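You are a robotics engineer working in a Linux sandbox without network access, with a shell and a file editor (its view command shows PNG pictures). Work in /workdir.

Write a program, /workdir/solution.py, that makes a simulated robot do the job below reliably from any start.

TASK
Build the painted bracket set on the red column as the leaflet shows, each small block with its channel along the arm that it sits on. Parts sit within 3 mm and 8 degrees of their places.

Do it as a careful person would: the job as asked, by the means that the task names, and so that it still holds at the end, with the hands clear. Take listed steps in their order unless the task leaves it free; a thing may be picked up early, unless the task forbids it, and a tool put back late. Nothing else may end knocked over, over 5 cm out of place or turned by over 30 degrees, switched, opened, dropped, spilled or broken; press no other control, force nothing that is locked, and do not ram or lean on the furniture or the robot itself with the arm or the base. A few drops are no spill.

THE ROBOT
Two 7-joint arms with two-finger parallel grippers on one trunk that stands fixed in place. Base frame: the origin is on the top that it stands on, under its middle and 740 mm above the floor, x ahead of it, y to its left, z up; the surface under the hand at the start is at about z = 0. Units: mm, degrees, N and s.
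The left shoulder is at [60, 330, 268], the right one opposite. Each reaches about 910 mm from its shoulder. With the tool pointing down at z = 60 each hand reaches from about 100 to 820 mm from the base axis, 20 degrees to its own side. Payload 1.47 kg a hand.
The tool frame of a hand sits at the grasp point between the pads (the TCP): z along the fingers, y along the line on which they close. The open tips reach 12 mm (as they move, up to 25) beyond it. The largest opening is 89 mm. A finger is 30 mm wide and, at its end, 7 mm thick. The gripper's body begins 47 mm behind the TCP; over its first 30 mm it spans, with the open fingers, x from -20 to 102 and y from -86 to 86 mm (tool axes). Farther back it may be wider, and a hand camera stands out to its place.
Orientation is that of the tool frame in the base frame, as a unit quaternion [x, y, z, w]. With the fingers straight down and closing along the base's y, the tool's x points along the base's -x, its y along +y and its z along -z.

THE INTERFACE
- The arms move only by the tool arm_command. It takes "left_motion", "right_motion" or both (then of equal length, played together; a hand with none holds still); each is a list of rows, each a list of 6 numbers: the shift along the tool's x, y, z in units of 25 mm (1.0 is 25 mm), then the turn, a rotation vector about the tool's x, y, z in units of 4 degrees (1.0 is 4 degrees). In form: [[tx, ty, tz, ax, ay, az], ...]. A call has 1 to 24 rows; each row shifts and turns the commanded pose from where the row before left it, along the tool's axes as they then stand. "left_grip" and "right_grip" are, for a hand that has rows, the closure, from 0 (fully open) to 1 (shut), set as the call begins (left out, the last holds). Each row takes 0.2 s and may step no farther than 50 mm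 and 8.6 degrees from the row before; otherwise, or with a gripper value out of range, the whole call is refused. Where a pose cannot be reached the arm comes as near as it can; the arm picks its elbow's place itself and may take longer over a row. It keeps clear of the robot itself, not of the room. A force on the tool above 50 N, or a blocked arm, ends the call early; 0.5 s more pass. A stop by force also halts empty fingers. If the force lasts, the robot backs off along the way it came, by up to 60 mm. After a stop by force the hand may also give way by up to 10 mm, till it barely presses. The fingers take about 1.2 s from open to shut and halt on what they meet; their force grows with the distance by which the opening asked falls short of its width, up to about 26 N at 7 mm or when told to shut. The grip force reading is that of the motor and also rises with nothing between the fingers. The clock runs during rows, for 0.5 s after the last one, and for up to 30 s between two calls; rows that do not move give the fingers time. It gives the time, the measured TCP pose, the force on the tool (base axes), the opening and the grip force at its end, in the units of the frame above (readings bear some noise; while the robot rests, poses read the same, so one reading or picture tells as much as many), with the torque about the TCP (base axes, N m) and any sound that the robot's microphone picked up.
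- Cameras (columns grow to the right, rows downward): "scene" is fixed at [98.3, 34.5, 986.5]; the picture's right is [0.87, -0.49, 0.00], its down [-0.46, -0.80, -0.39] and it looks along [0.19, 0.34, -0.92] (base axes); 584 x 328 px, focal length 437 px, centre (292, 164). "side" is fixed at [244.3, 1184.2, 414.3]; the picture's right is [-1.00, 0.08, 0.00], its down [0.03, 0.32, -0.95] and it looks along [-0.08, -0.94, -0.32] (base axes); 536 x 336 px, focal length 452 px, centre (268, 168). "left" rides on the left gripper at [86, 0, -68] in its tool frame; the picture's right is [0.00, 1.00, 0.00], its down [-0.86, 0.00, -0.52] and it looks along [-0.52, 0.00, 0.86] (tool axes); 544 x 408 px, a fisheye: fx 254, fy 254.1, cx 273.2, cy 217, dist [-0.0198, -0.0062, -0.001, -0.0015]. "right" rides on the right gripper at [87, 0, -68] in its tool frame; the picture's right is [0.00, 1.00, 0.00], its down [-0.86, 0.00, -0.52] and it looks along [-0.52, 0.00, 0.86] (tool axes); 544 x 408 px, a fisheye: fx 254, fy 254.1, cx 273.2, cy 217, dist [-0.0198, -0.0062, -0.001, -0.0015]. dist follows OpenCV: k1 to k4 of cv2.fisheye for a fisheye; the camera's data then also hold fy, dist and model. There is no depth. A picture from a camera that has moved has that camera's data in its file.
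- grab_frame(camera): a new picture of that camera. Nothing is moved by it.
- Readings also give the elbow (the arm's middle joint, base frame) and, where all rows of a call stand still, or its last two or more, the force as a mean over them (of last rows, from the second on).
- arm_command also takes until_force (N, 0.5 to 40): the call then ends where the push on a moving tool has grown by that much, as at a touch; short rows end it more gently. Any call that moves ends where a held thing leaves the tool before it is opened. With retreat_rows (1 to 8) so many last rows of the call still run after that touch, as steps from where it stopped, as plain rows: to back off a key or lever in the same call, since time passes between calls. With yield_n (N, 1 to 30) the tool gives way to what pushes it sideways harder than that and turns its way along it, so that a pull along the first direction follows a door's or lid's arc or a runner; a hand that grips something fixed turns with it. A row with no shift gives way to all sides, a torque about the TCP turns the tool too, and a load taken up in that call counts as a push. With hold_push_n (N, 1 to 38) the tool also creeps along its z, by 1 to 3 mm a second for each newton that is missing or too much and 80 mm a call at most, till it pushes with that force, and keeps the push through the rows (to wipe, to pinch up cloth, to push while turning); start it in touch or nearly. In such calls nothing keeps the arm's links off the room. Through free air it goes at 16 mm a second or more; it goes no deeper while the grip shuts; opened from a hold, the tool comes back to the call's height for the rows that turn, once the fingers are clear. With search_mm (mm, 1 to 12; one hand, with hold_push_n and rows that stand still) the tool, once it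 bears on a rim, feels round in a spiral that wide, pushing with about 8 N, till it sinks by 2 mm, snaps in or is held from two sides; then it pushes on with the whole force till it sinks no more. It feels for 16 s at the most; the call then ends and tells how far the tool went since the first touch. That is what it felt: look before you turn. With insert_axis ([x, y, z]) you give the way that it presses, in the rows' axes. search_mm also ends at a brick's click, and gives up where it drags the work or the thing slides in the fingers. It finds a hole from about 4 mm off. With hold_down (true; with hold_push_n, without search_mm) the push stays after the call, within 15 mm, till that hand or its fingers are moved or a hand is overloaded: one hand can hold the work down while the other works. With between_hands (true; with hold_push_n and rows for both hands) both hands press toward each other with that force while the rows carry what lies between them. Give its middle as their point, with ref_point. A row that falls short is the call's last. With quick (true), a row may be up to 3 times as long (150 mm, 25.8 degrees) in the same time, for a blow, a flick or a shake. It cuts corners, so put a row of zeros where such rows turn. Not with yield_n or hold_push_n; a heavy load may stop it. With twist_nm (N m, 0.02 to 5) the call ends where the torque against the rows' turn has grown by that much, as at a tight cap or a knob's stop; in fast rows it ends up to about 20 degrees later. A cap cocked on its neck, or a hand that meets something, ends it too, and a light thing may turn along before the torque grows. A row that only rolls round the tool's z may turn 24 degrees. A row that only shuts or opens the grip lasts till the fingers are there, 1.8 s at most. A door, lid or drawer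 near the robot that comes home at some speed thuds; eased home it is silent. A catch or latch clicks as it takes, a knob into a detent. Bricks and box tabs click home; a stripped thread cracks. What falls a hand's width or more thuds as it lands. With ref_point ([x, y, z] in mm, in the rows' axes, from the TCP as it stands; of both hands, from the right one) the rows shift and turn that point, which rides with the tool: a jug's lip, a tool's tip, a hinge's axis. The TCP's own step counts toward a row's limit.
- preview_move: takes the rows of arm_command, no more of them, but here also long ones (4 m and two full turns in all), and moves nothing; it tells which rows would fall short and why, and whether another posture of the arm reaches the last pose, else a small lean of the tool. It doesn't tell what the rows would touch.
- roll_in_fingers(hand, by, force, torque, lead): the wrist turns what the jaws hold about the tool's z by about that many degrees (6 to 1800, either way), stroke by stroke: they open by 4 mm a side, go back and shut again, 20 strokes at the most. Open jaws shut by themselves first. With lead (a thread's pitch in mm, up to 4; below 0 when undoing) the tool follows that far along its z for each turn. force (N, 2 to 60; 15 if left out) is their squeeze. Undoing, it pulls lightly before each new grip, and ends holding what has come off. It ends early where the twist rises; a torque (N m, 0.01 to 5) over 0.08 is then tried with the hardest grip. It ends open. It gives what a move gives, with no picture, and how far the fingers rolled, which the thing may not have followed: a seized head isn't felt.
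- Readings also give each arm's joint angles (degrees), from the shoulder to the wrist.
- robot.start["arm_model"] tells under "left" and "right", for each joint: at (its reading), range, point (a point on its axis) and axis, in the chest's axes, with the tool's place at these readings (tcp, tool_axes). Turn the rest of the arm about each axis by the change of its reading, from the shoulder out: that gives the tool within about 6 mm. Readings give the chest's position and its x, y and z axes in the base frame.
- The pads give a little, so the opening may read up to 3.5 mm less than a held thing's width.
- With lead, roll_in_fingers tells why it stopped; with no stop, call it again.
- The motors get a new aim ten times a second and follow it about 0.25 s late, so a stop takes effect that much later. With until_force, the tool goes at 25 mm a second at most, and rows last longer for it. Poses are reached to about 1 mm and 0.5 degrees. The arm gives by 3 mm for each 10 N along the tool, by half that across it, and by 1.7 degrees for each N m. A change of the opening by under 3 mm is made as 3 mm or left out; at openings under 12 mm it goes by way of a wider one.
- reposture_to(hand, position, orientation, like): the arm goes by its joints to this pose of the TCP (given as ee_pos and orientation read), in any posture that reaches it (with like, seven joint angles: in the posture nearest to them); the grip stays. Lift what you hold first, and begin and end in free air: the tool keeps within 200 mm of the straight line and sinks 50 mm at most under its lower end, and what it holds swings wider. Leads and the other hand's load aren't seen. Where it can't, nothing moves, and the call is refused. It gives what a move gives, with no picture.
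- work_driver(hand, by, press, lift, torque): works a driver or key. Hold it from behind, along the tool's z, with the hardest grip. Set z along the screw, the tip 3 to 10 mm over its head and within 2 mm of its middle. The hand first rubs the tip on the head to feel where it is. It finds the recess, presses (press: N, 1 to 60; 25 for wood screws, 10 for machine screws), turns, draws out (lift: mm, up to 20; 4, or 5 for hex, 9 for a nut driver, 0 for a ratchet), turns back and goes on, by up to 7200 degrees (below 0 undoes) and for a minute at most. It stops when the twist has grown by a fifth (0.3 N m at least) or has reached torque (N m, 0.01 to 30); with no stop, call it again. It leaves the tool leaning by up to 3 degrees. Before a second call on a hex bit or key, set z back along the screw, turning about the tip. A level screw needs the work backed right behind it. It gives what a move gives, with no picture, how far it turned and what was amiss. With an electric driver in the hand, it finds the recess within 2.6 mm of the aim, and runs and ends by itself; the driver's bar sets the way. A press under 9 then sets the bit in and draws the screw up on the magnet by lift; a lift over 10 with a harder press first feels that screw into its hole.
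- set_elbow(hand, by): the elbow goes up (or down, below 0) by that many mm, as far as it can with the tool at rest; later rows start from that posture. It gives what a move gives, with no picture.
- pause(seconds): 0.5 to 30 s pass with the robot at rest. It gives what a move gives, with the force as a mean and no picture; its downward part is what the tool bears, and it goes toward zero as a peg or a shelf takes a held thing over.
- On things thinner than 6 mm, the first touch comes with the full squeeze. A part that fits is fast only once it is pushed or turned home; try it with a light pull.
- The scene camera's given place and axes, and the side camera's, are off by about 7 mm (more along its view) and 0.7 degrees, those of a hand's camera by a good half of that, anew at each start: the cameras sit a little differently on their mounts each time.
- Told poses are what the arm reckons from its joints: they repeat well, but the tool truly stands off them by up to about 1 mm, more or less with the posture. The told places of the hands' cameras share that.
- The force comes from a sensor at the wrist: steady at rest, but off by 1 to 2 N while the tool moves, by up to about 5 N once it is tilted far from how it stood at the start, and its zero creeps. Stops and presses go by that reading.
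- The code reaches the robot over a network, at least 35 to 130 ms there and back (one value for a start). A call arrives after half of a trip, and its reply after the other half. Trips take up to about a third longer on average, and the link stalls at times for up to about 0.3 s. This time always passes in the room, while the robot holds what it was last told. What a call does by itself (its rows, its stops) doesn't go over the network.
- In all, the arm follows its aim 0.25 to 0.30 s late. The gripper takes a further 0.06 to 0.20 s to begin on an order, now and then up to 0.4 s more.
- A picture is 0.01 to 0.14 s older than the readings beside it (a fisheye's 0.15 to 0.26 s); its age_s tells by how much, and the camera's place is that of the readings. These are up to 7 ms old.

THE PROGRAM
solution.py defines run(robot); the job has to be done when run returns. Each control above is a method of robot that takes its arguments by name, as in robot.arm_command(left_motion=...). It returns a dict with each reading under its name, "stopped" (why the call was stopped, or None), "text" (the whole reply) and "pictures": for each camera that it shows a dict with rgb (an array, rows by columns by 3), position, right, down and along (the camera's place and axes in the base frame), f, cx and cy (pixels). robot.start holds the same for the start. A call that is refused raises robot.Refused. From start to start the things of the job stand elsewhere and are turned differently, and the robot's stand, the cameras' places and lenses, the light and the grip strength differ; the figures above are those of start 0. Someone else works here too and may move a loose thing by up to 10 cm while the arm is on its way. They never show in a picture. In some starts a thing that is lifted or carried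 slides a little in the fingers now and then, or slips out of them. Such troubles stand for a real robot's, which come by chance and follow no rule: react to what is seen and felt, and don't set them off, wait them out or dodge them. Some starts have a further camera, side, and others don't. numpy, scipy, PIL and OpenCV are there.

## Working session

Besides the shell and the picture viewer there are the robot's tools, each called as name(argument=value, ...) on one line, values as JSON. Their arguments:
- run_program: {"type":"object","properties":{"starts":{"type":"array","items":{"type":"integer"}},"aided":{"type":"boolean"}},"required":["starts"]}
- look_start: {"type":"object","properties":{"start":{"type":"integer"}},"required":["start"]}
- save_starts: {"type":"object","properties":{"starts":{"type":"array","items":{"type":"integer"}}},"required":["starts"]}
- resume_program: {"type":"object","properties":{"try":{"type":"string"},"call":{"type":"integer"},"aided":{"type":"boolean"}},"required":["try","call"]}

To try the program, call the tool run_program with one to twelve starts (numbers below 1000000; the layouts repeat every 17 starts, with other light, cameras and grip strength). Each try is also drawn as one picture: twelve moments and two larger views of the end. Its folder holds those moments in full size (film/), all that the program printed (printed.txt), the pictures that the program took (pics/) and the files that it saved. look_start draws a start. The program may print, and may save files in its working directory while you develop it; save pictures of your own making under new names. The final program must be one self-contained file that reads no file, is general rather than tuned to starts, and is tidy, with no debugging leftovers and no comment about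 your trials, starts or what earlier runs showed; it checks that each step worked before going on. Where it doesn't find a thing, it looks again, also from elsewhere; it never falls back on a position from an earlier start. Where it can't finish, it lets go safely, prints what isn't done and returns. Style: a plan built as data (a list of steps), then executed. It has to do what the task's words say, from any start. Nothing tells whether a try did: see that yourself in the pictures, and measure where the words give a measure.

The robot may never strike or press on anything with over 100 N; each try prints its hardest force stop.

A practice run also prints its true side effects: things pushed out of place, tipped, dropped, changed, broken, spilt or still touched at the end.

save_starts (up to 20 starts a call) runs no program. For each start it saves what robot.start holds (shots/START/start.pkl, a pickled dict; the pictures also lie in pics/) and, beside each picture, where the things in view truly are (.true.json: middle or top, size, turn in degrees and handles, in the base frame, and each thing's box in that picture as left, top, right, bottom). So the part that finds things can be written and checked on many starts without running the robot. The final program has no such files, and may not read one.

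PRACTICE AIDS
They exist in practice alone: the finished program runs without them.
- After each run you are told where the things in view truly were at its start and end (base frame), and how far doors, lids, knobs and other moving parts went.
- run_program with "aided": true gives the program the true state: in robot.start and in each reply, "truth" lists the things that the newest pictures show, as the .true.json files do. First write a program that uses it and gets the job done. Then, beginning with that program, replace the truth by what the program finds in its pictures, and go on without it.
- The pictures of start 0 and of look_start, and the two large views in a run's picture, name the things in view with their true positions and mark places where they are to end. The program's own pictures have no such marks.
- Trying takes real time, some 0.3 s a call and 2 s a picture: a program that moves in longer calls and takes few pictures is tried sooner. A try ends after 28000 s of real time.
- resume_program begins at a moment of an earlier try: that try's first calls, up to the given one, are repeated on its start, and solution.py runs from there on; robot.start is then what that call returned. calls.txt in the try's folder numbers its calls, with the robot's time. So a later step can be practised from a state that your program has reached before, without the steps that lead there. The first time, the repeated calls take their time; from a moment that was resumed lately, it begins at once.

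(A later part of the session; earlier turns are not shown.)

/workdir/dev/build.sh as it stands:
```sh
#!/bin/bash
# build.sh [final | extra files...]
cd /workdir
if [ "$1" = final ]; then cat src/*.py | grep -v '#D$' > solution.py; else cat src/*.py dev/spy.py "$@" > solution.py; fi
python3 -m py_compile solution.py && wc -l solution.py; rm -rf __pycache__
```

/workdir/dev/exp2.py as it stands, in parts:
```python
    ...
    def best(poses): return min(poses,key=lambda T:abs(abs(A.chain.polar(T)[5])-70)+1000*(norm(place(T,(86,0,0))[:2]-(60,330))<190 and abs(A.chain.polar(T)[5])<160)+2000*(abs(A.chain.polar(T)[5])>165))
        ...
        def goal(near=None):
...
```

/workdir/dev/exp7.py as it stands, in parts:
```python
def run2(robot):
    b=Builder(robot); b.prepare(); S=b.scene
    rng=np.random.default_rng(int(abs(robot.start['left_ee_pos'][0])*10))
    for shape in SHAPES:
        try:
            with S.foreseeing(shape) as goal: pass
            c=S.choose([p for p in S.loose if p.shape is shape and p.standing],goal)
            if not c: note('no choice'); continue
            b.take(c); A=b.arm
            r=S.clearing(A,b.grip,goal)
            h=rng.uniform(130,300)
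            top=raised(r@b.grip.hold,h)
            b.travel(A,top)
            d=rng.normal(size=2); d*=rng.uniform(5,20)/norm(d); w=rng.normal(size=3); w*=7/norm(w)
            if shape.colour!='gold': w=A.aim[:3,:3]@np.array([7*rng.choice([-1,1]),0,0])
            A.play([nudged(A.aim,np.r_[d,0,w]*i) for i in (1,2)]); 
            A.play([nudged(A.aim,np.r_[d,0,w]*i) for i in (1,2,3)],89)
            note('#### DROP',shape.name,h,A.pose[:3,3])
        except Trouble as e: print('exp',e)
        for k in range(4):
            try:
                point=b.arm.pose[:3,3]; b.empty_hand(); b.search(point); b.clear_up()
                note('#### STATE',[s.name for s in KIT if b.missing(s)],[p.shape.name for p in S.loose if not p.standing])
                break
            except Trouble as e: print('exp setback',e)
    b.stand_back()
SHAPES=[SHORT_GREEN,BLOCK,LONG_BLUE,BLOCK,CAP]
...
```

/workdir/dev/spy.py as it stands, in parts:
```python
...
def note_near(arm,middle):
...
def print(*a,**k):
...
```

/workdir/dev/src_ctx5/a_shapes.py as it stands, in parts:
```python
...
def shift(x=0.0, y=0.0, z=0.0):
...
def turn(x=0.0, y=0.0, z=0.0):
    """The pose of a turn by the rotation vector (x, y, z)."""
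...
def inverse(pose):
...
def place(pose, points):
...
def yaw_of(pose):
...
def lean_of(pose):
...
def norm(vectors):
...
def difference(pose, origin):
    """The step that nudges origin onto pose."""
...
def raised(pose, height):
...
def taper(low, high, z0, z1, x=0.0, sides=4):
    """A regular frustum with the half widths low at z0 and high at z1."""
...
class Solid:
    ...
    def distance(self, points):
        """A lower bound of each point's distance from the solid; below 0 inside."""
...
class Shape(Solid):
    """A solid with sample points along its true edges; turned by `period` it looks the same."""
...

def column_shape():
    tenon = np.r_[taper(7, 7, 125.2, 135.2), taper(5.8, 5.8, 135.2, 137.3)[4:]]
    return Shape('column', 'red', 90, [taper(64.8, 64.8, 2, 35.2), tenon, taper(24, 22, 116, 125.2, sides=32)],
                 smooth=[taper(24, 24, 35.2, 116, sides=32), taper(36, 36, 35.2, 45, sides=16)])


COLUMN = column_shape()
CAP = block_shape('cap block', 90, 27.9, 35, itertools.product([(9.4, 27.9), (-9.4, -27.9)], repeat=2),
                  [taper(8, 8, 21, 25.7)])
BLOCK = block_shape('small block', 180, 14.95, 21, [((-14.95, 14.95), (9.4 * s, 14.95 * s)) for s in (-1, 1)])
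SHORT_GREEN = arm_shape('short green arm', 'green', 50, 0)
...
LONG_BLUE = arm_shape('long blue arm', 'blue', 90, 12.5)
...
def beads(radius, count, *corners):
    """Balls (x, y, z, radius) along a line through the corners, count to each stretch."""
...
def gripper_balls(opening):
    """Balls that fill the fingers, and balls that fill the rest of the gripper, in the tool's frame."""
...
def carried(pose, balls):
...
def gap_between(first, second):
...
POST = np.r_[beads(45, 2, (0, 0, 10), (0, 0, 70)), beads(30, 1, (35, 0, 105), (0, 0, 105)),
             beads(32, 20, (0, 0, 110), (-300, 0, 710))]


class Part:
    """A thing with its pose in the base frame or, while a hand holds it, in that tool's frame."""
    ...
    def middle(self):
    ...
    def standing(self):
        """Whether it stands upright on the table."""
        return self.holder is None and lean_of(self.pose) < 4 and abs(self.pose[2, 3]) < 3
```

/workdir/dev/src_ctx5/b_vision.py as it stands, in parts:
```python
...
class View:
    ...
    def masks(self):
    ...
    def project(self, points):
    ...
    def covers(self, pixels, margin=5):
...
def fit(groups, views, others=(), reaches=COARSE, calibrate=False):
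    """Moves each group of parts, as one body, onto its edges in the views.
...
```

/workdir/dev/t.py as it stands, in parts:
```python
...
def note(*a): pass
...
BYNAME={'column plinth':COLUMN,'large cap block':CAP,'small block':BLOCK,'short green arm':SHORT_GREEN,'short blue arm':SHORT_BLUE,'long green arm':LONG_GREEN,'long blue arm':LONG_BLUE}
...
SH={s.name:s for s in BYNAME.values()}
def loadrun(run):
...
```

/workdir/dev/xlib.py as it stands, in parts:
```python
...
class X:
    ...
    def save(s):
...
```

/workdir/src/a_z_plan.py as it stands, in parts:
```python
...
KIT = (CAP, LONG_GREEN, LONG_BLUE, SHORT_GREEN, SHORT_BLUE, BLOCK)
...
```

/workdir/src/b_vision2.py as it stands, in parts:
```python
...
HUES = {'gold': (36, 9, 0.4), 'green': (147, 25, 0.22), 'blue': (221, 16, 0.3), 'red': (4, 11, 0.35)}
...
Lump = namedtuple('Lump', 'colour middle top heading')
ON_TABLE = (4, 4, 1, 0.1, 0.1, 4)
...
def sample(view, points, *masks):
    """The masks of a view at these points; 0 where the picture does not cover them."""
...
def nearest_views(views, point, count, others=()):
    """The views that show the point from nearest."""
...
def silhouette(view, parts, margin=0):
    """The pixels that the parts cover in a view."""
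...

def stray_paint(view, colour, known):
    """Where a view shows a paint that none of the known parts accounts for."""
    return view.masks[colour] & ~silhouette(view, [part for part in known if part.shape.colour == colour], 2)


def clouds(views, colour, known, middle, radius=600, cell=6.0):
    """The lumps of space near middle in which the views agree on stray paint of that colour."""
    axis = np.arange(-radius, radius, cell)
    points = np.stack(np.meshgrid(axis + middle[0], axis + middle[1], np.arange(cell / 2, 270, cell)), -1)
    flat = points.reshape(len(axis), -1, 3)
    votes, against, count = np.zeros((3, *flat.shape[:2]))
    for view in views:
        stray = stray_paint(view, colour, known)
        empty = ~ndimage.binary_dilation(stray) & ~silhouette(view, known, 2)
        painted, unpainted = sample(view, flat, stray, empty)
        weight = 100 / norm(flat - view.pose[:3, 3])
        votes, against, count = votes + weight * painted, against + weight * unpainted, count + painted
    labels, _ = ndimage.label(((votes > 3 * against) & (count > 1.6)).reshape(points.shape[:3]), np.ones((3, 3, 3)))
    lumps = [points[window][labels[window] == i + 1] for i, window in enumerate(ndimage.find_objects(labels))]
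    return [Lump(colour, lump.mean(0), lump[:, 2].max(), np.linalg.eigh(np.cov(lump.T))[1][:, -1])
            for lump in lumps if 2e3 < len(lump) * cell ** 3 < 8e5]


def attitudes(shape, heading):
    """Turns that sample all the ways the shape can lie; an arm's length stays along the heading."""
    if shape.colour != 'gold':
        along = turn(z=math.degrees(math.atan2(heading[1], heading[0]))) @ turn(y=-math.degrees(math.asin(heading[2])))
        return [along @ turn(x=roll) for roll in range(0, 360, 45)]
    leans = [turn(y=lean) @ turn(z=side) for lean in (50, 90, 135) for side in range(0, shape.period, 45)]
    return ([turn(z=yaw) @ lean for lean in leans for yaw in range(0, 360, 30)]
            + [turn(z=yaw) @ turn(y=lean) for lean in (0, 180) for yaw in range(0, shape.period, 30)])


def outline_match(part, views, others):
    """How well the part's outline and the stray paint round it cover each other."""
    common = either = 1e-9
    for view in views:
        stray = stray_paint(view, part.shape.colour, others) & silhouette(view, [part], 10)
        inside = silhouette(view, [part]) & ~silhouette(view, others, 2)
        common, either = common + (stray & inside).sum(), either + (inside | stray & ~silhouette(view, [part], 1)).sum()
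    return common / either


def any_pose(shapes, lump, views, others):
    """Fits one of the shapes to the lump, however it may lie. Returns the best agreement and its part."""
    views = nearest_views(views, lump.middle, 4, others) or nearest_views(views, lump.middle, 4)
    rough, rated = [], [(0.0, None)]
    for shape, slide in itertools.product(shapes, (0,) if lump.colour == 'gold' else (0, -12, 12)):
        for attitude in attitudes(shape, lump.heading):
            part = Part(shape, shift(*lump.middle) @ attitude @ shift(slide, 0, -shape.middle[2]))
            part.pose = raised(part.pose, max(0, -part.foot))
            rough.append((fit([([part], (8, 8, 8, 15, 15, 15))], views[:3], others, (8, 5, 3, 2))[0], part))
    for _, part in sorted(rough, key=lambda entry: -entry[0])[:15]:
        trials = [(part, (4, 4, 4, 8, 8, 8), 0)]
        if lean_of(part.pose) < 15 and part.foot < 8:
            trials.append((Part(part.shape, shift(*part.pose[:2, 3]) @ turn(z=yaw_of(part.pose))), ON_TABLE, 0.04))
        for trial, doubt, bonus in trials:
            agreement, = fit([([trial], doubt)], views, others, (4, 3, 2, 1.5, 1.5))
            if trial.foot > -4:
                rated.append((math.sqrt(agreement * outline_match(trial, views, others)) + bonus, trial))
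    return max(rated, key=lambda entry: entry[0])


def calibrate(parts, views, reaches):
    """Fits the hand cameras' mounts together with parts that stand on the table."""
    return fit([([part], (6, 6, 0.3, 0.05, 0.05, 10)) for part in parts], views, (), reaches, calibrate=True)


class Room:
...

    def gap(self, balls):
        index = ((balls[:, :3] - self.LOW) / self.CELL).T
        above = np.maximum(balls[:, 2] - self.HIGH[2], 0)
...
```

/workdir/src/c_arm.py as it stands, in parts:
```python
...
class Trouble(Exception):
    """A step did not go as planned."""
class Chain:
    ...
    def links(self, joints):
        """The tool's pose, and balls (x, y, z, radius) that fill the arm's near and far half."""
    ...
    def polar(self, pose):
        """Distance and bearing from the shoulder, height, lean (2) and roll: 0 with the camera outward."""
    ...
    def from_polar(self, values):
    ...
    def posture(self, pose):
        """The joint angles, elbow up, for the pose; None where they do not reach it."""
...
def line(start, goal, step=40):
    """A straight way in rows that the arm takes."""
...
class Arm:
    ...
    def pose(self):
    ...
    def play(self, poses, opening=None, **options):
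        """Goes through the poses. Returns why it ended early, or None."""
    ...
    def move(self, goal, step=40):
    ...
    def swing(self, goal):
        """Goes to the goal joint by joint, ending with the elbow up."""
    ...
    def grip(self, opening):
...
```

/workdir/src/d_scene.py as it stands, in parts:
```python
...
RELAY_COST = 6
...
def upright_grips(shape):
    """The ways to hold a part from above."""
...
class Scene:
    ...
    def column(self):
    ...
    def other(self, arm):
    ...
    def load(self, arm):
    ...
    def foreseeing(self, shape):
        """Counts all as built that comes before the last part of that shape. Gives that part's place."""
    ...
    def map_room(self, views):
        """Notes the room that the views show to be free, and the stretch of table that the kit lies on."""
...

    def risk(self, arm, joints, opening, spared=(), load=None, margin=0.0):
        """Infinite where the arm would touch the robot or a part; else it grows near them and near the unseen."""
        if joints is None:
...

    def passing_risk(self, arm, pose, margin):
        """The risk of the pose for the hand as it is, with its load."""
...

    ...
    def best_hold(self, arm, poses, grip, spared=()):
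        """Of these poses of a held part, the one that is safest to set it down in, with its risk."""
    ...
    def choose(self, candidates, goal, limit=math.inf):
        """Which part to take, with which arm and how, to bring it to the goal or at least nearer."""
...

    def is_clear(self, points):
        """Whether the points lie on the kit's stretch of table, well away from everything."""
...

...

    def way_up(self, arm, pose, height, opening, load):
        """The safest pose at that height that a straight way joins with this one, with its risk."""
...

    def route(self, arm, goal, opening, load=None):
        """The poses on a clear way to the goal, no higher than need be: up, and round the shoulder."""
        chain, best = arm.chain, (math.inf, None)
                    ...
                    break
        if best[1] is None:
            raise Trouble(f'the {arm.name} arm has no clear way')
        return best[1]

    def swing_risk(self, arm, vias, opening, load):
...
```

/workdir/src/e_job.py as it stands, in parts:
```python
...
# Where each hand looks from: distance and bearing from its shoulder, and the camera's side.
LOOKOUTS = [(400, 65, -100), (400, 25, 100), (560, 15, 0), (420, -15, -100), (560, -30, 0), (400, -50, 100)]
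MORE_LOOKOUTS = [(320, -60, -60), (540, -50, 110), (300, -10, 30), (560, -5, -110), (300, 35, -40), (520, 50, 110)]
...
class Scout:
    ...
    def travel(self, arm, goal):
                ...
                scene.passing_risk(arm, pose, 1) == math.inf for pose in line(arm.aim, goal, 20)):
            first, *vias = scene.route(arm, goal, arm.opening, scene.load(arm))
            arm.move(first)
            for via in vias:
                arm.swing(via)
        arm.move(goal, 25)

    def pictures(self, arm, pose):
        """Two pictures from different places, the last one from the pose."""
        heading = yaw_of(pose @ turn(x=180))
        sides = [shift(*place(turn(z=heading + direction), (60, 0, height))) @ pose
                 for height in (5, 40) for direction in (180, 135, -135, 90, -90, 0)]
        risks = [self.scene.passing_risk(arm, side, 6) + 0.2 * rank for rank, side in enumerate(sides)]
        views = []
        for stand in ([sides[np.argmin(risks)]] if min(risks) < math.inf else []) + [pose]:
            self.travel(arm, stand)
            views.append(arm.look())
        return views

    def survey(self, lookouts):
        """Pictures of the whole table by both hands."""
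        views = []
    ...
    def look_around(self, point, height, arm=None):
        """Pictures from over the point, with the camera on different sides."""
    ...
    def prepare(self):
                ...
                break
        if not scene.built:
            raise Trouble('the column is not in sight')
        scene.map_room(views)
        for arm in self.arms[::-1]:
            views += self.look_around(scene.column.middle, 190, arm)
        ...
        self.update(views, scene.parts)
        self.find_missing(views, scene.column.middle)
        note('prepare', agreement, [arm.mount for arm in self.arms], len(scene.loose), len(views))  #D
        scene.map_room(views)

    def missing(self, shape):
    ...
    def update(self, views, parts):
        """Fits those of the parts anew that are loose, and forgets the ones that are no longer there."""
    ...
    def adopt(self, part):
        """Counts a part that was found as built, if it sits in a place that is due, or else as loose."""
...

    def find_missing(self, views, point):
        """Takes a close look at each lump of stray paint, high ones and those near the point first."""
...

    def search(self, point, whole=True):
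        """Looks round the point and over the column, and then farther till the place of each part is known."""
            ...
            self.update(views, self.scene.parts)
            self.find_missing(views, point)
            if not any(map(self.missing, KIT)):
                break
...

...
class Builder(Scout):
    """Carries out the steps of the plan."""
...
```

View /workdir/v/a.png

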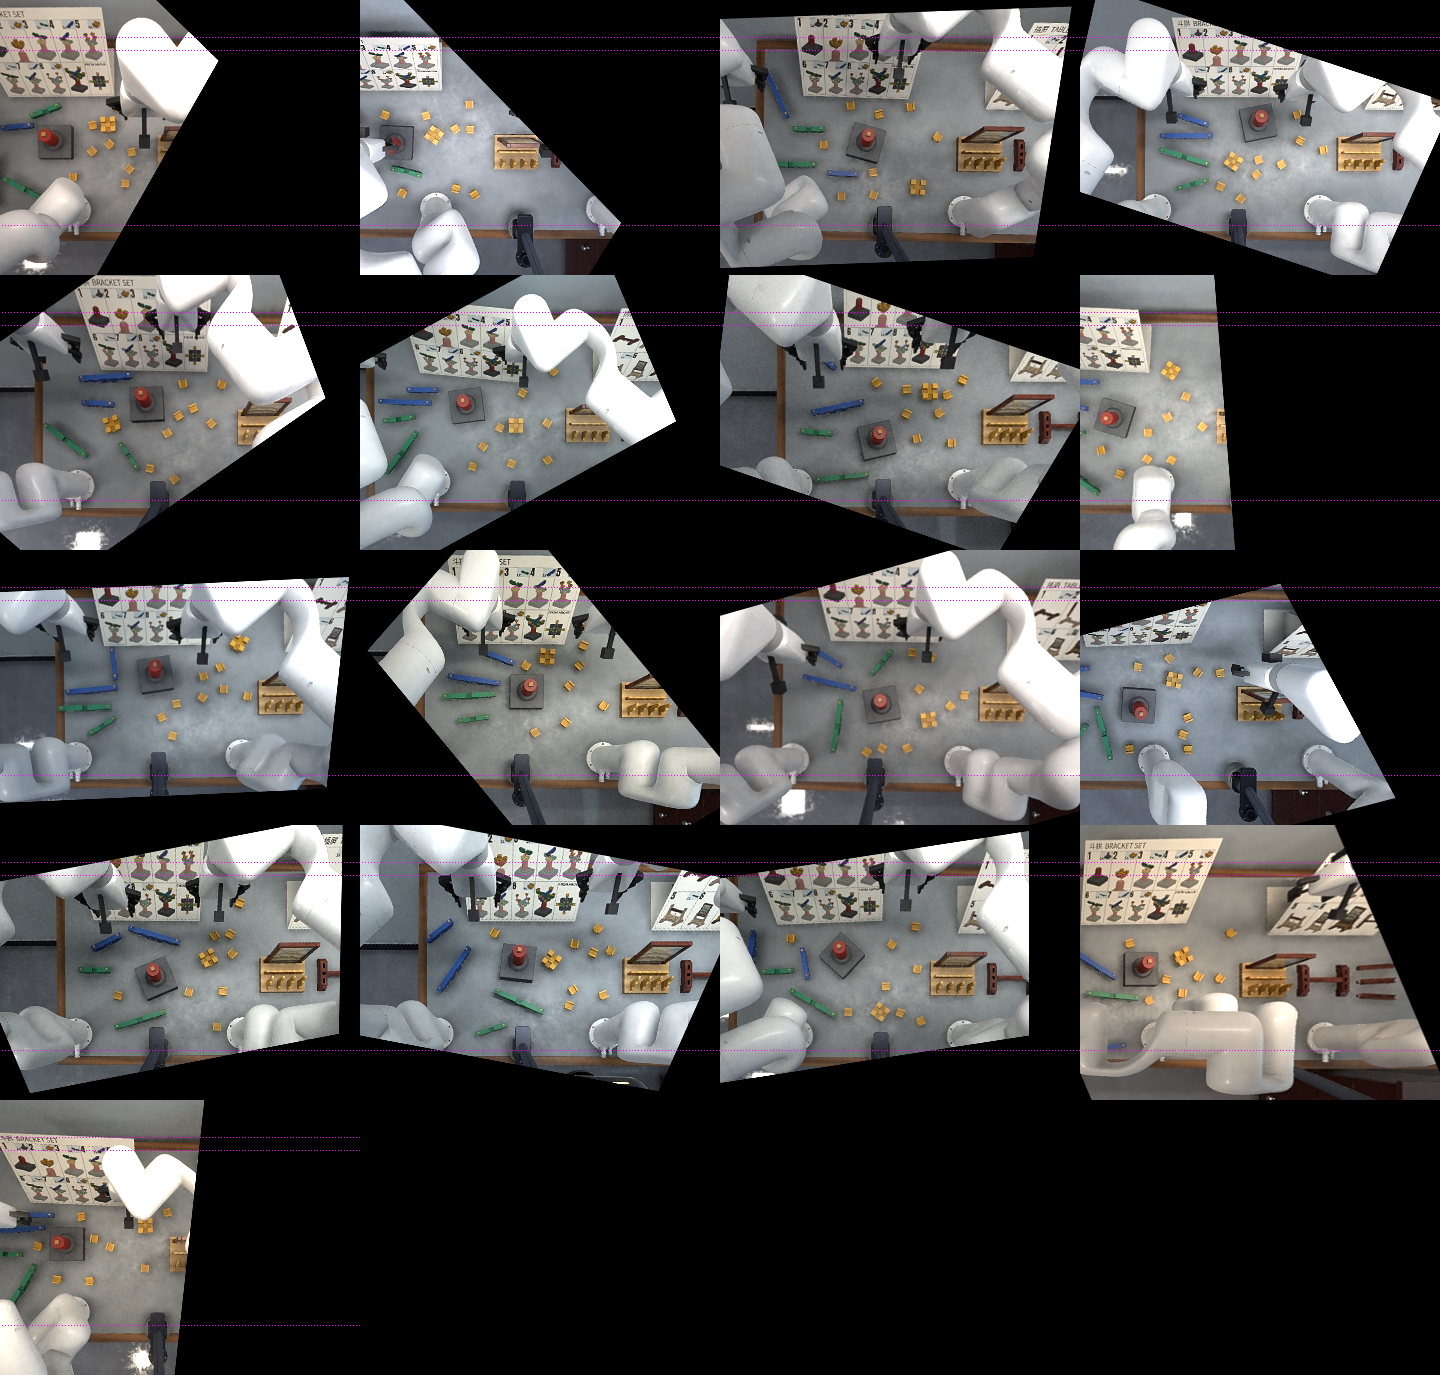

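```bash
cd /workdir
cat >> dev/t.py <<'EOF'
def rescene(run,call):
    """a Scout with the state of a logged run at that call"""
    V,C,N=loadrun(run); rd={}
    for n,k,r in C[:call+1]: rd.update(r)
    class R: start=rd
    B=Builder(R); S=B.scene; AR={a.name:a for a in B.arms}
    def fill(n):
        P=[Part(SH[a],b.copy(),AR[h] if h else None) for a,b,h in n[3]]; k=len(n[4])
        S.loose=P[:-k]; S.built=dict(zip(n[4],P[-k:]))
        for a,m in zip(B.arms,n[2]): a.mount=m.copy()
    for v in V.values(): v.arm=AR[v.arm.name] if v.arm else None
    n0=[n for n in N if n[1]=='prepare'][0]; fill(n0); S.map_room([v for c,v in V.items() if c<=n0[0]])
    fill([x for x in N if x[0]-1>=call][0])
    return B,S,V,C,N
EOF
cat > /tmp/r1.py <<'EOF'
exec(open('/workdir/dev/t.py').read())
B,S,V,C,N=rescene('022_start9',242); A=B.arms[1]
print(A.chain.polar(A.aim),A.readings['right_joint angles'],A.chain.posture(A.aim))
for h in (0,40,80,120):
    p=raised(A.aim,h); j=A.chain.posture(p); print(h,j,S.passing_risk(A,p,1))
    if j is not None:
        tool,near,far=A.chain.links(j); mv=np.vstack([carried(tool,b) for b in gripper_balls(38)]+[far]); print(gap_between(mv,POST),gap_between(mv,B.arms[0].space))
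B,S,V,C,N=rescene('022_start3',868); A=[a for a in B.arms if S.load(a)][0]
pts=[(p.shape.name,p.middle.round()) for p in S.parts if not p.holder]; print(pts); print(S.outline.points[S.outline.vertices].round())
shape=LONG_BLUE; low, high = S.outline.min_bound, S.outline.max_bound
grid = np.array(list(itertools.product(*(np.arange(a, b, 25) for a, b in zip(low, high)), [0])))
print(sum(S.is_clear(place(shift(*m)@turn(z=y),shape.points[::8])) for m in grid for y in range(0,180,45)))
EOF
OMP_NUM_THREADS=1 python3 /tmp/r1.py
```

```text
[434.84  67.14 264.2   35.12   0.06 157.86] [121.1, -29.6, -61.5, 132.0, 9.9, 53.1, -169.6] None
0 None inf
40 None inf
80 None inf
120 None inf
[('cap block', array([255.,  18.,  17.])), ('long green arm', array([270., 209.,  23.])), ('short blue arm', array([419., 178.,  16.])), ('small block', array([ 247., -174.,   12.])), ('small block', array([156.,  68.,  11.])), ('small block', array([ 446., -235.,   12.])), ('small block', array([108., -12.,  11.])), ('small block', array([205., -74.,  10.])), ('small block', array([ 341., -248.,   12.])), ('small block', array([ 304., -342.,   11.])), ('small block', array([ 285., -173.,   11.])), ('short green arm', array([293., 153.,  17.])), ('column', array([410., -79.,  70.]))]
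[[ 486. -129.]
 [ 446.  237.]
 [ 361.  307.]
 [ 361.  307.]
 [ 291.  312.]
 [  60.  330.]
 [  60. -330.]
 [ 293. -359.]
 [ 323. -353.]
 [ 464. -245.]]
12
```

```bash
cd /workdir; python3 - <<'EOF'
p='/workdir/src/b_vision2.py'; s=open(p).read()
a=s.index("def stray_paint("); b=s.index("def attitudes(")
s=s[:a]+'''def stray_paint(view, colour, known):
    """Where a view shows a paint that none of the known parts accounts for."""
    tenons = [Part(TENON, part.pose) for part in known if part.shape is COLUMN]
    return view.masks[colour] & ~silhouette(view, [part for part in known + tenons if part.shape.colour == colour], 2)


def clouds(views, colour, known, room, middle, radius, cell):
    """The lumps of free space near middle in which the views agree on stray paint of that colour."""
    axis = np.arange(-radius, radius, cell)
    points = np.stack(np.meshgrid(axis + middle[0], axis + middle[1], np.arange(cell / 2, 270, cell)), -1)
    flat = points.reshape(len(axis), -1, 3)
    votes, against, count = np.zeros((3, *flat.shape[:2]))
    for view in views:
        stray = stray_paint(view, colour, known)
        empty = view.masks['grey'] & ~ndimage.binary_dilation(stray) & ~silhouette(view, known, 2)
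        painted, unpainted = sample(view, flat, stray, empty)
        weight = (100 / norm(flat - view.pose[:3, 3])) ** 2
        votes, against, count = votes + weight * painted, against + weight * unpainted, count + painted
    agreed = ((votes > 3 * against) & (count > 1.6)).reshape(points.shape[:3])
    agreed[agreed] = room.depth_at(points[agreed]) > 0
    labels, _ = ndimage.label(agreed, np.ones((3, 3, 3)))
    depth, lumps = ndimage.distance_transform_edt(agreed), []
    for label, window in enumerate(ndimage.find_objects(labels), 1):
        inside = depth[window] * (labels[window] == label)
        core = points[window][inside > 0.65 * inside.max()]
        if inside.max() * cell > 7 and np.count_nonzero(inside) * cell ** 3 > 2500:
            spread = core - core.mean(0)
            lumps.append(Lump(colour, core.mean(0), core[:, 2].max() + 15, np.linalg.eigh(spread.T @ spread)[1][:, -1]))
    return lumps


'''+s[b:]
a=s.index("def attitudes("); b=s.index("def outline_match(")
s=s[:a]+'''def guesses(shape, lump):
    """Poses that sample the ways in which the shape can fill the lump: in the air and, if that is near, on the table."""
    if shape.colour == 'gold':
        leans = [turn(y=lean) @ turn(z=side) for lean in (50, 90, 135) for side in range(0, shape.period, 45)]
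        aloft = flat = ([turn(z=yaw) @ lean for lean in leans for yaw in range(0, 360, 30)]
                        + [turn(z=yaw) @ turn(y=lean) for lean in (0, 180) for yaw in range(0, shape.period, 30)])
    else:
        x, y, z = lump.heading
        ways = [turn(x=roll) @ shift(slide) for roll in range(0, 360, 45) for slide in (0, -12, 12)]
        flat = [turn(z=math.degrees(math.atan2(y, x))) @ way for way in ways]
        aloft = [turn(z=math.degrees(math.atan2(y, x))) @ turn(y=-math.degrees(math.asin(z))) @ way for way in ways]
    for attitudes, on_table in ((flat, True), (aloft, False)):
        for attitude in attitudes:
            part = Part(shape, shift(*lump.middle) @ attitude @ shift(*-shape.middle))
            if part.foot < 40 if on_table else part.foot > -3:
                yield raised(part.pose, -part.foot * on_table)


def is_borne(part, others):
    """Whether the part rests on the table or against one of the others."""
    points = place(part.pose, part.shape.points)
    gaps = [other.shape.distance(place(inverse(other.pose), points)).min() for other in others if other.holder is None]
    return abs(min(part.foot, *gaps)) < 3


'''+s[b:]
a=s.index("def any_pose("); b=s.index("def calibrate(")
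s=s[:a]+'''def any_pose(shapes, lump, views, others):
    """Fits one of the shapes to the lump, however it may lie. Returns the best agreement and its part."""
    views = nearest_views(views, lump.middle, 4, others) or nearest_views(views, lump.middle, 4)
    rough, rated = [], [(0.0, None)]
    for part in [Part(shape, pose) for shape in shapes for pose in guesses(shape, lump)]:
        rough.append((fit([([part], (8, 8, 8, 15, 15, 15))], views[:3], others, (8, 5, 3, 2))[0], part))
    for _, part in sorted(rough, key=lambda entry: -entry[0])[:20]:
        trials = [(part, (4, 4, 4, 8, 8, 8), 0)]
        if lean_of(part.pose) < 15 and part.foot < 8:
            trials.append((Part(part.shape, shift(*part.pose[:2, 3]) @ turn(z=yaw_of(part.pose))), ON_TABLE, 0.04))
        for trial, doubt, bonus in trials:
            agreement, = fit([([trial], doubt)], views, others, (4, 3, 2, 1.5, 1.5))
            score = math.sqrt(agreement * outline_match(trial, views, others)) + bonus
            rated.append((score - 0.15 * (not is_borne(trial, others)), trial))
    return max(rated, key=lambda entry: entry[0])


'''+s[b:]
a=s.index("    def gap(self, balls):")
s=s[:a]+'''    def depth_at(self, points):
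        depth = ndimage.map_coordinates(self.depth, ((points - self.LOW) / self.CELL).T, order=1, mode='nearest')
        return depth + np.maximum(points[:, 2] - self.HIGH[2], 0)

    def gap(self, balls):
        return (self.depth_at(balls[:, :3]) - balls[:, 3]).min()
'''
open(p,'w').write(s)
p='/workdir/src/a_shapes.py'; s=open(p).read()
a=s.index("def column_shape():"); b=s.index("CAP = block_shape")
s=s[:a]+'''TENON = Shape('tenon', 'gold', 90, [np.r_[taper(7, 7, 125.2, 135.2), taper(5.8, 5.8, 135.2, 137.3)[4:]]])
COLUMN = Shape('column', 'red', 90, [taper(64.8, 64.8, 2, 35.2), TENON.corners, taper(24, 22, 116, 125.2, sides=32)],
               smooth=[taper(24, 24, 35.2, 116, sides=32), taper(36, 36, 35.2, 45, sides=16)])
'''+s[b:]
open(p,'w').write(s)
EOF
cat > /tmp/f2.py <<'EOF'
exec(open('/workdir/dev/t.py').read())
import time,sys
def test(run,c0,c1,colour,shapes,close=None,at=None):
    B,S,V,C,N=rescene(run,at or c0); views=[v for c,v in V.items() if c0<=c<=c1]
    T={}
    for v in views: T.update({tuple(np.round(np.array(t['centre'])/4)):t for t in v.rd['truth'] if t['name'] in BYNAME})
    known=[p for p in S.parts if not p.holder and (p.shape not in shapes or any(norm(p.middle-t['centre'])<4 and t['tilt']<5 for t in T.values()))]
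    print(run,c0,len(views),'truth',[(t['name'],t['centre'],t['yaw'],t['tilt']) for t in T.values() if BYNAME[t['name']].colour==colour and not any(norm(p.middle-t['centre'])<4 for p in known)])
    t0=time.time(); L=clouds(views,colour,known,S.room,S.column.middle,600,6.); print(' clouds',len(L),round(time.time()-t0,1))
    for l in L:
        t0=time.time(); vs=views+[v for c,v in V.items() if close and close[0]<=c<=close[1]]
        L2=clouds(nearest_views(vs,l.middle,6),colour,known,S.room,l.middle,150,4.); l2=min(L2,key=lambda k:norm(k.middle[:2]-l.middle[:2]),default=None)
        if not l2: print('  ',l.middle,'gone'); continue
        a,p=any_pose(shapes,l2,vs,known); print('  ',l.middle,round(l.top),l2.middle,l2.heading,round(a,2),p and (p.middle,round(lean_of(p.pose)),round(p.foot,1)),round(time.time()-t0,1),flush=True)
if sys.argv[1]=='0':
    test('022_start3',160,205,'green',[SHORT_GREEN],(206,229),205)
    test('022_start3',452,496,'gold',[BLOCK],(592,614),496)
    test('022_start3',452,496,'green',[SHORT_GREEN],(633,655),496)
    test('022_start3',903,1160,'gold',[BLOCK],None,941)
    test('022_start3',1550,1600,'gold',[BLOCK,CAP],None,1560)
else:
    test('018_start56',556,576,'gold',[BLOCK])
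    test('018_start53',599,618,'gold',[BLOCK])
    test('018_start62',596,615,'gold',[BLOCK])
    test('018_start62',596,700,'gold',[BLOCK])
    test('017_start41',722,742,'blue',[LONG_BLUE])
EOF
export OMP_NUM_THREADS=1; (python3 /tmp/f2.py 0 > /tmp/o0 2>&1 &  python3 /tmp/f2.py 1 > /tmp/o1 2>&1; wait); cat /tmp/o0 /tmp/o1
```

```text
022_start3 160 6 truth [('short green arm', [294.0, 152.0, 9.0], 47.0, 90)]
 clouds 1 2.0
   [296.15 156.34  15.92] 60 [298.42 160.75  12.41] [-0.67 -0.74  0.01] 0.72 (array([294.02, 151.83,   9.43]), 91, np.float64(-0.5)) 5.3
022_start3 452 6 truth [('small block', [284.0, -172.0, 11.0], -157.0, 0)]
 clouds 3 2.1
   [ 243.83 -604.06   22.2 ] 54 [ 249.68 -603.16   14.06] [ 0.95  0.29 -0.09] 0.36 (array([ 248.48, -605.48,   19.97]), 51, np.float64(1.4)) 8.7
   [ 294.78 -373.88   96.99] 156 [ 298.86 -365.06   87.06] [-0.44 -0.66 -0.61] 0.18 (array([ 297.44, -366.98,   87.05]), 132, np.float64(68.4)) 6.8
   [ 286.54 -171.38   16.45] 54 [ 284.67 -171.84   12.26] [ 0.17 -0.01  0.99] 0.98 (array([ 285.3 , -172.65,   11.16]), 0, np.float64(0.7)) 10.0
022_start3 452 6 truth [('short green arm', [294.0, 152.0, 9.0], 47.0, 90)]
 clouds 1 1.9
   [297.57 154.09  16.14] 66 [293.64 156.13  11.75] [-0.66 -0.74  0.07] 0.85 (array([294.17, 151.75,   9.58]), 90, np.float64(0.1)) 5.4
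022_start3 903 36 truth [('small block', [-31.0, 135.0, 11.0], 125.0, 0)]
 clouds 4 11.4
   [ 288.48 -535.72  172.15] 222 [ 277.77 -512.53  144.06] [-0.23  0.84 -0.49] 0.18 (array([ 278.6 , -512.97,  144.61]), 34, np.float64(127.4)) 8.4
   [ 279.1  -500.84  147.39] 180 [ 276.73 -510.77  142.27] [-0.22  0.87 -0.44] 0.19 (array([ 277.73, -513.11,  141.9 ]), 32, np.float64(124.8)) 8.2
   [ 304.35 -365.59   63.82] 96 [ 300.81 -356.51   57.38] [ 0.26  0.22 -0.94] 0.17 (array([ 306.71, -353.86,   63.44]), 75, np.float64(47.7)) 11.1
   [-76.16 294.1  191.29] 282 [-201.03  354.41  153.39] [-0.82  0.42 -0.4 ] 0.1 (array([-199.72,  356.15,  155.54]), 89, np.float64(140.4)) 7.4
022_start3 1550 6 truth [('large cap block', [329.0, 55.0, 18.0], -143.0, 0), ('small block', [-31.0, 135.0, 11.0], 125.0, 0)]
 clouds 3 2.0
   [ 245.4  -603.72   23.  ] 54 [ 244.98 -602.09   13.63] [0.1  0.05 0.99] 0.4 (array([ 246.62, -603.28,   20.07]), 134, np.float64(1.4)) 9.3
   [ 284.6  -379.95   93.66] 138 [ 280.8  -369.82   92.06] [-0.06 -0.64 -0.76] 0.39 (array([ 277.93, -371.2 ,   89.37]), 127, np.float64(48.6)) 14.2
   [329.83  55.57  18.33] 66 [329.97  54.75  19.14] [-0.05 -0.38  0.92] 0.96 (array([329.59,  55.43,  17.19]), 0, np.float64(-0.3)) 20.7
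018_start56 556 3 truth []
 clouds 4 1.1
   [ 266.66 -194.98  107.66] 156 [ 266.65 -194.62  107.98] [0.11 0.36 0.93] 0.28 (array([ 265.84, -194.7 ,  109.48]), 93, np.float64(87.9)) 5.8
   [ 502.02 -145.74   11.62] 48 [ 498.39 -142.55   18.74] [-0.57  0.19  0.8 ] 0.95 (array([ 504.05, -148.05,   10.59]), 0, np.float64(0.1)) 6.2
   [ 147.88 -124.56   13.85] 48 [ 148.08 -124.16   12.07] [-0.35 -0.23 -0.91] 0.97 (array([ 147.27, -125.5 ,   10.38]), 0, np.float64(-0.1)) 7.1
   [442.51  30.73  11.36] 48 [442.57  30.22  12.9 ] [-0.54 -0.23  0.81] 0.93 (array([443.43,  31.08,  11.5 ]), 178, np.float64(0.5)) 7.3
018_start53 599 3 truth [('small block', [309.0, 7.0, 226.0], -113.0, 90)]
 clouds 2 1.0
   [ 286.13 -297.07   89.56] 132 [ 287.67 -298.14   88.69] [-0.24  0.2  -0.95] 0.3 (array([ 292.69, -295.78,   91.97]), 94, np.float64(70.5)) 4.6
   [310.99   6.69 229.89] gone
018_start62 596 3 truth [('small block', [276.0, 320.0, 225.0], 87.0, 20)]
 clouds 2 1.0
   [249.96  23.78  46.64] gone
   [275.87 318.6  224.73] 252 [275.72 319.37 224.92] [-0.41 -0.17 -0.89] 0.62 (array([276.77, 319.97, 224.58]), 4, np.float64(213.2)) 7.9
018_start62 596 15 truth [('small block', [276.0, 320.0, 225.0], 87.0, 20)]
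 clouds 2 4.9
   [276.79 318.75 223.46] 252 [276.79 318.81 225.19] [0.25 0.42 0.87] 0.63 (array([276.52, 319.23, 223.72]), 6, np.float64(211.8)) 9.1
   [214.52 385.2  158.16] 192 [207.68 386.46 151.72] [-0.88 -0.05 -0.46] 0.44 (array([207.29, 384.53, 151.44]), 85, np.float64(130.5)) 8.0
017_start41 722 3 truth [('long blue arm', [387.0, 632.0, 28.0], -139.0, 84)]
 clouds 1 1.1
   [379.03 622.42  24.32] 78 [383.18 625.55  23.94] [-0.72 -0.68  0.14] 0.89 (array([386.65, 632.44,  27.2 ]), 85, np.float64(0.4)) 6.9
```

```bash
cd /workdir; cat > /tmp/f3.py <<'EOF'
exec(open('/workdir/dev/t.py').read())
B,S,V,C,N=rescene('022_start3',941); p=np.array([[-31,135,11.]])
print(S.room.depth_at(p))
views=[v for c,v in V.items() if 903<=c<=1160]; known=[q for q in S.parts if not q.holder]
d=S.room.depth.copy(); S.room.depth=d*0+100
for l in clouds(views,'gold',known,S.room,S.column.middle,600,6.): print(l.middle,l.top)
print([(v.call,int(sample(v,p[None],v.masks['gold'])[0][0,0]),int(sample(v,p[None],v.masks['grey'])[0][0,0])) for v in views if v.covers(v.project(p))[0]])
im=np.clip(d[:,:,0]*4+60,0,255).astype(np.uint8)[::-1,::-1]; im=cv2.resize(im,None,fx=5,fy=5,interpolation=0); Image.fromarray(im).save('/workdir/v/a.png')
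EOF
OMP_NUM_THREADS=1 python3 /tmp/f3.py
```

```text
[-5.]
[ 239.63 -645.68    8.  ] 30.0
[ 273.08 -466.63   20.4 ] 78.0
[ 296.29 -536.01  175.  ] 204.0
[ 280.41 -499.86  147.59] 180.0
[ 304.35 -365.59   63.82] 96.0
[616.44  81.68 177.18] 210.0
[-28.73 131.8   13.2 ] 48.0
[-71.7  288.69 192.55] 282.0
[(911, 0, 0), (917, 1, 0), (929, 1, 0), (935, 1, 0), (958, 1, 0), (964, 1, 0), (976, 1, 0), (982, 1, 0), (993, 1, 0), (999, 1, 0), (1023, 1, 0), (1029, 1, 0), (1040, 1, 0), (1046, 1, 0), (1058, 0, 1), (1064, 0, 0), (1086, 1, 0), (1104, 1, 0), (1110, 1, 0), (1127, 0, 0), (1145, 1, 0), (1151, 0, 0)]
```

View /workdir/v/a.png

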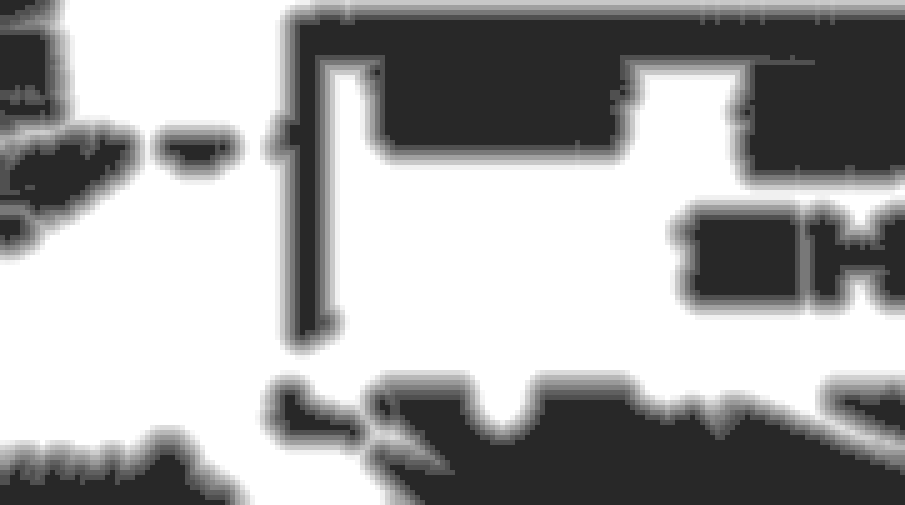

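```bash
cd /workdir; python3 - <<'EOF'
p='/workdir/src/b_vision2.py'; s=open(p).read()
s=s.replace('''def clouds(views, colour, known, room, middle, radius, cell):
    """The lumps of free space near middle in which the views agree on stray paint of that colour."""''','''def clouds(views, colour, known, room, middle, radius, cell):
    """The lumps of space near middle, and in the free room if given, in which the views agree on stray paint."""''')
s=s.replace('''    agreed[agreed] = room.depth_at(points[agreed]) > 0
''','''    if room:
        agreed[agreed] = room.depth_at(points[agreed]) > 0
''')
s=s.replace('''        if inside.max() * cell > 7 and np.count_nonzero(inside) * cell ** 3 > 2500:
''','''        borne = core[:, 2].min() < 45 or any(part.gap(core) < 35 for part in known)
        if borne and inside.max() * cell > 7 and np.count_nonzero(inside) * cell ** 3 > 2500:
''')
s=s.replace('''    gaps = [other.shape.distance(place(inverse(other.pose), points)).min() for other in others if other.holder is None]
    return abs(min(part.foot, *gaps)) < 3
''','''    return abs(min(part.foot, *(other.gap(points) for other in others))) < 3
''')
open(p,'w').write(s)

p='/workdir/src/a_shapes.py'; s=open(p).read()
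s=s.replace('''        return self.holder is None and lean_of(self.pose) < 4 and abs(self.pose[2, 3]) < 3
''','''        return self.holder is None and lean_of(self.pose) < 4 and abs(self.pose[2, 3]) < 3

    def gap(self, points, radii=0.0):
        """How near the points, or balls round them, come to the part."""
        return (self.shape.distance(place(inverse(self.pose), points)) - radii).min()
''')
s=s.replace('''             beads(32, 20, (0, 0, 110), (-300, 0, 710))]
''','''             beads(32, 20, (0, 0, 110), (-300, 0, 710))]
FAR_EDGE = 725  # the arms keep to the depth of the table, as a wall may stand behind it
''')
open(p,'w').write(s)

p='/workdir/src/d_scene.py'; s=open(p).read()
a=s.index("    def risk("); b=s.index("    def passing_risk(")
s=s[:a]+'''    def clearance(self, balls, spared=()):
        """How near the balls come to the table, its far edge or a part."""
        gap = (np.minimum(balls[:, 2], FAR_EDGE - balls[:, 0]) - balls[:, 3]).min()
        for part in self.parts + self.foreseen:
            if part.holder is None and part not in spared:
                close = balls[norm(balls[:, :3] - part.middle) < part.shape.radius + balls[:, 3] + 5]
                if len(close):
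                    gap = min(gap, part.gap(close[:, :3], close[:, 3]))
        return gap

    def risk(self, arm, joints, opening, spared=(), load=None, margin=0.0):
        """Infinite where the arm would touch the robot or a part; else it grows near them and near the unseen."""
        if joints is None:
            return math.inf
        tool, near, far = arm.chain.links(joints)
        fingers, body = (carried(tool, balls) for balls in gripper_balls(round(opening)))
        outer = np.r_[fingers, body]
        if load:
            points = place(tool @ load.pose, load.shape.points[::8])
            fingers = np.r_[fingers, np.c_[points, np.zeros(len(points))]]
        moving = np.r_[fingers, body, far]
        to_robot = min(gap_between(outer, near) - 28, gap_between(np.r_[fingers, body], near) - 10,
                       gap_between(moving, POST) - 14, gap_between(moving, self.other(arm).space))
        moving[:, 3] += margin + np.r_[np.full(len(fingers), 0.3), np.full(len(body) + len(far), 2.0)]
        to_things = self.clearance(moving, spared)
        if min(to_robot, to_things) < 0:
            return math.inf
        return (max(0, 5 - self.room.gap(moving)) / 5 + max(0, 20 - arm.chain.margin(joints)) / 30
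                + (max(0, 18 - to_robot) / 9) ** 2 + max(0, 2 - to_things) * 1.5 + max(0, 65 - joints[3]) / 15)

'''+s[b:]
a=s.index("    def is_clear("); b=s.index("    def way_up(")
s=s[:a]+'''    def is_clear(self, points, margin):
        """Whether the points lie about on the kit's stretch of table, with that margin to everything."""
        balls, sides = np.c_[points, np.zeros(len(points))], self.outline.equations
        outside = points[:, :2] @ sides[:, :2].T + sides[:, 2]
        return (outside.max() < 50 - 2 * margin and outside.mean(0).max() < -10
                and self.room.gap(balls) > margin - 5 and gap_between(balls, POST) > 30
                and all(part.gap(points) > margin for part in self.parts if part.holder is None))

    def clearing(self, arm, grip, goal):
        """A free place on the table to set the held part down, from which it can be taken to the goal."""
        shape = self.load(arm).shape
        low, high = self.outline.min_bound, self.outline.max_bound
        grid = np.array(list(itertools.product(*(np.arange(a, b, 25) for a, b in zip(low, high)), [0])))
        grid = grid[np.argsort(norm(grid - arm.pose[:3, 3]))]
        for limit, margin in ((1.5, 25), (RELAY_COST, 25), (RELAY_COST, 12), (math.inf, 12), (math.inf, 4)):
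            for middle, yaw in itertools.product(grid, range(0, 360, 45 if margin > 20 else 30)):
                upright = shift(*middle) @ turn(z=yaw)
                rest = upright @ grip.rest
                if (self.is_clear(place(rest, shape.points[::8]), margin)
                        and self.best_hold(arm, [raised(rest, 5)], grip)[0] < limit
                        and (limit == math.inf or self.choose([Part(shape, upright)], goal, limit))):
                    return rest
        raise Trouble(f'there is no free place for the {shape.name}')

    def way_out(self, arm):
        """The pose high over the table to which the gripper has most room from where it is."""
        balls, rise = np.vstack(gripper_balls(round(arm.opening))), max(20, 380 - arm.aim[2, 3])
        tops = [shift(*arm.aim[:2, 2] * -slant, rise) @ arm.aim for slant in (0, 100, 200)]
        return max(tops, key=lambda top: min(20, *(self.clearance(carried(pose, balls)) for pose in line(arm.aim, top, 20))))

'''+s[b:]
s=s.replace('''        """The poses on a clear way to the goal, no higher than need be: up, and round the shoulder."""''','''        """The poses on a clear way to the goal, no higher than need be: up, and round the shoulder. None if none."""''')
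s=s.replace('''        if best[1] is None:
            raise Trouble(f'the {arm.name} arm has no clear way')
        return best[1]
''','''        return best[1]
''')
open(p,'w').write(s)

p='/workdir/src/e_job.py'; s=open(p).read()
s=s.replace('''            first, *vias = scene.route(arm, goal, arm.opening, scene.load(arm))
            arm.move(first)
            for via in vias:
                arm.swing(via)
        arm.move(goal, 25)
''','''            vias = scene.route(arm, goal, arm.opening, scene.load(arm))
            if vias is None and scene.way_up(arm, goal, 380, arm.opening, scene.load(arm))[1] is not None:
                self.untwist(arm)
                vias = scene.route(arm, goal, arm.opening, scene.load(arm))
            if vias is None:
                raise Trouble(f'the {arm.name} arm has no clear way')
            arm.move(vias[0])
            for via in vias[1:]:
                arm.swing(via)
        arm.move(goal, 25)

    def untwist(self, arm):
        """Feels its way up out of a posture from which no clear way is known, and takes a plain one there."""
        note('untwist', arm.name, arm.chain.polar(arm.aim))  #D
        arm.play(line(arm.aim, self.scene.way_out(arm), 10), until_force=6)
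        distance, bearing, height, _, _, roll = arm.chain.polar(arm.aim)
        plain = [np.clip(distance, 320, 480), np.clip(bearing, -70, 70), 380, 0, 0, np.clip(roll, -90, 90)]
        if height > 300:
            arm.swing(arm.chain.from_polar(plain))
''')
a=s.index("    def find_missing("); b=s.index("    def search(")
s=s[:a]+'''    def find_missing(self, views, point, room):
        """Takes a close look at each lump of stray paint, high ones and those near the point first."""
        scene = self.scene
        lumps = [lump for colour in HUES if any(self.missing(shape) for shape in KIT if shape.colour == colour)
                 for lump in clouds(views, colour, scene.parts, room, scene.column.middle, 600, 6.0)]
        for lump in sorted(lumps, key=lambda lump: norm(lump.middle[:2] - point[:2]) - 3 * lump.top):
            shapes = [shape for shape in KIT if shape.colour == lump.colour and self.missing(shape)]
            if shapes and all(part.gap(lump.middle) > 0 for part in scene.parts if part.shape.colour == lump.colour):
                close = nearest_views(self.look_around(lump.middle, lump.top + 50) + views, lump.middle, 6)
                finer = clouds(close, lump.colour, scene.parts, room, lump.middle, 130, 4.0)
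                lump = min([other for other in finer if norm(other.middle - lump.middle) < 45] or [lump],
                           key=lambda other: norm(other.middle - lump.middle))
                agreement, part = any_pose(shapes, lump, close, scene.parts)
                note('lump', lump.colour, lump.middle, lump.top, agreement, part and (part.shape.name, part.middle, lean_of(part.pose), part.foot, part.standing))  #D
                note_near(self.arms[0], lump.middle)  #D
                if agreement > 0.6:
                    self.adopt(part)

'''+s[b:]
s=s.replace('''            self.find_missing(views, point)
''','''            self.find_missing(views, point, None if lookouts is MORE_LOOKOUTS else self.scene.room)
''')
s=s.replace('''        self.find_missing(views, scene.column.middle)
''','''        self.find_missing(views, scene.column.middle, None)
''')
s=s.replace('''        if not scene.built:
            raise Trouble('the column is not in sight')
        scene.map_room(views)
''','''        if not scene.built:
            raise Trouble('the column is not in sight')
        scene.map_room(views)
''')
open(p,'w').write(s)
p='/workdir/dev/exp7.py'; s=open(p).read()
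s=s.replace("    for shape in SHAPES:\n","    for shape in SHAPES:\n        if any(S.load(a) for a in b.arms): break\n")
s=s.replace("d*=rng.uniform(5,20)/norm(d)","d*=rng.uniform(2,10)/norm(d)").replace("h=rng.uniform(130,300)","h=rng.uniform(100,220)")
open(p,'w').write(s)
EOF
cat > /tmp/r2.py <<'EOF'
exec(open('/workdir/dev/t.py').read())
import time
B,S,V,C,N=rescene('022_start3',868); A=[a for a in B.arms if S.load(a)][0]
g=min(upright_grips(LONG_BLUE),key=lambda g:norm(difference(g.hold,inverse(S.load(A).pose))))
t0=time.time()
with S.foreseeing(LONG_BLUE) as goal: r=S.clearing(A,g,goal)
print(r[:3,3],yaw_of(r),time.time()-t0)
for L in (LOOKOUTS,MORE_LOOKOUTS):
    print([[round(S.passing_risk(a,a.chain.from_polar([d,b*a.side,340,0,0,r*a.side]),18),1) for d,b,r in L] for a in B.arms[1:]])
EOF
OMP_NUM_THREADS=1 python3 /tmp/r2.py; dev/build.sh dev/exp7.py
```

```text
[360.1  215.73   0.  ] 90.0 1.1365177631378174
[[0.0, 0.0, np.float64(2.1), 0.0, np.float64(0.5), 0.0]]
[[0.0, 0.0, 0.0, np.float64(0.1), 0.0, 0.0]]
1896 solution.py
```

```bash
cd /workdir; sed -i 's/(560, 15, 0), (420/(540, 15, 0), (420/' src/e_job.py; dev/build.sh dev/exp7.py
```

```text
1896 solution.py
```

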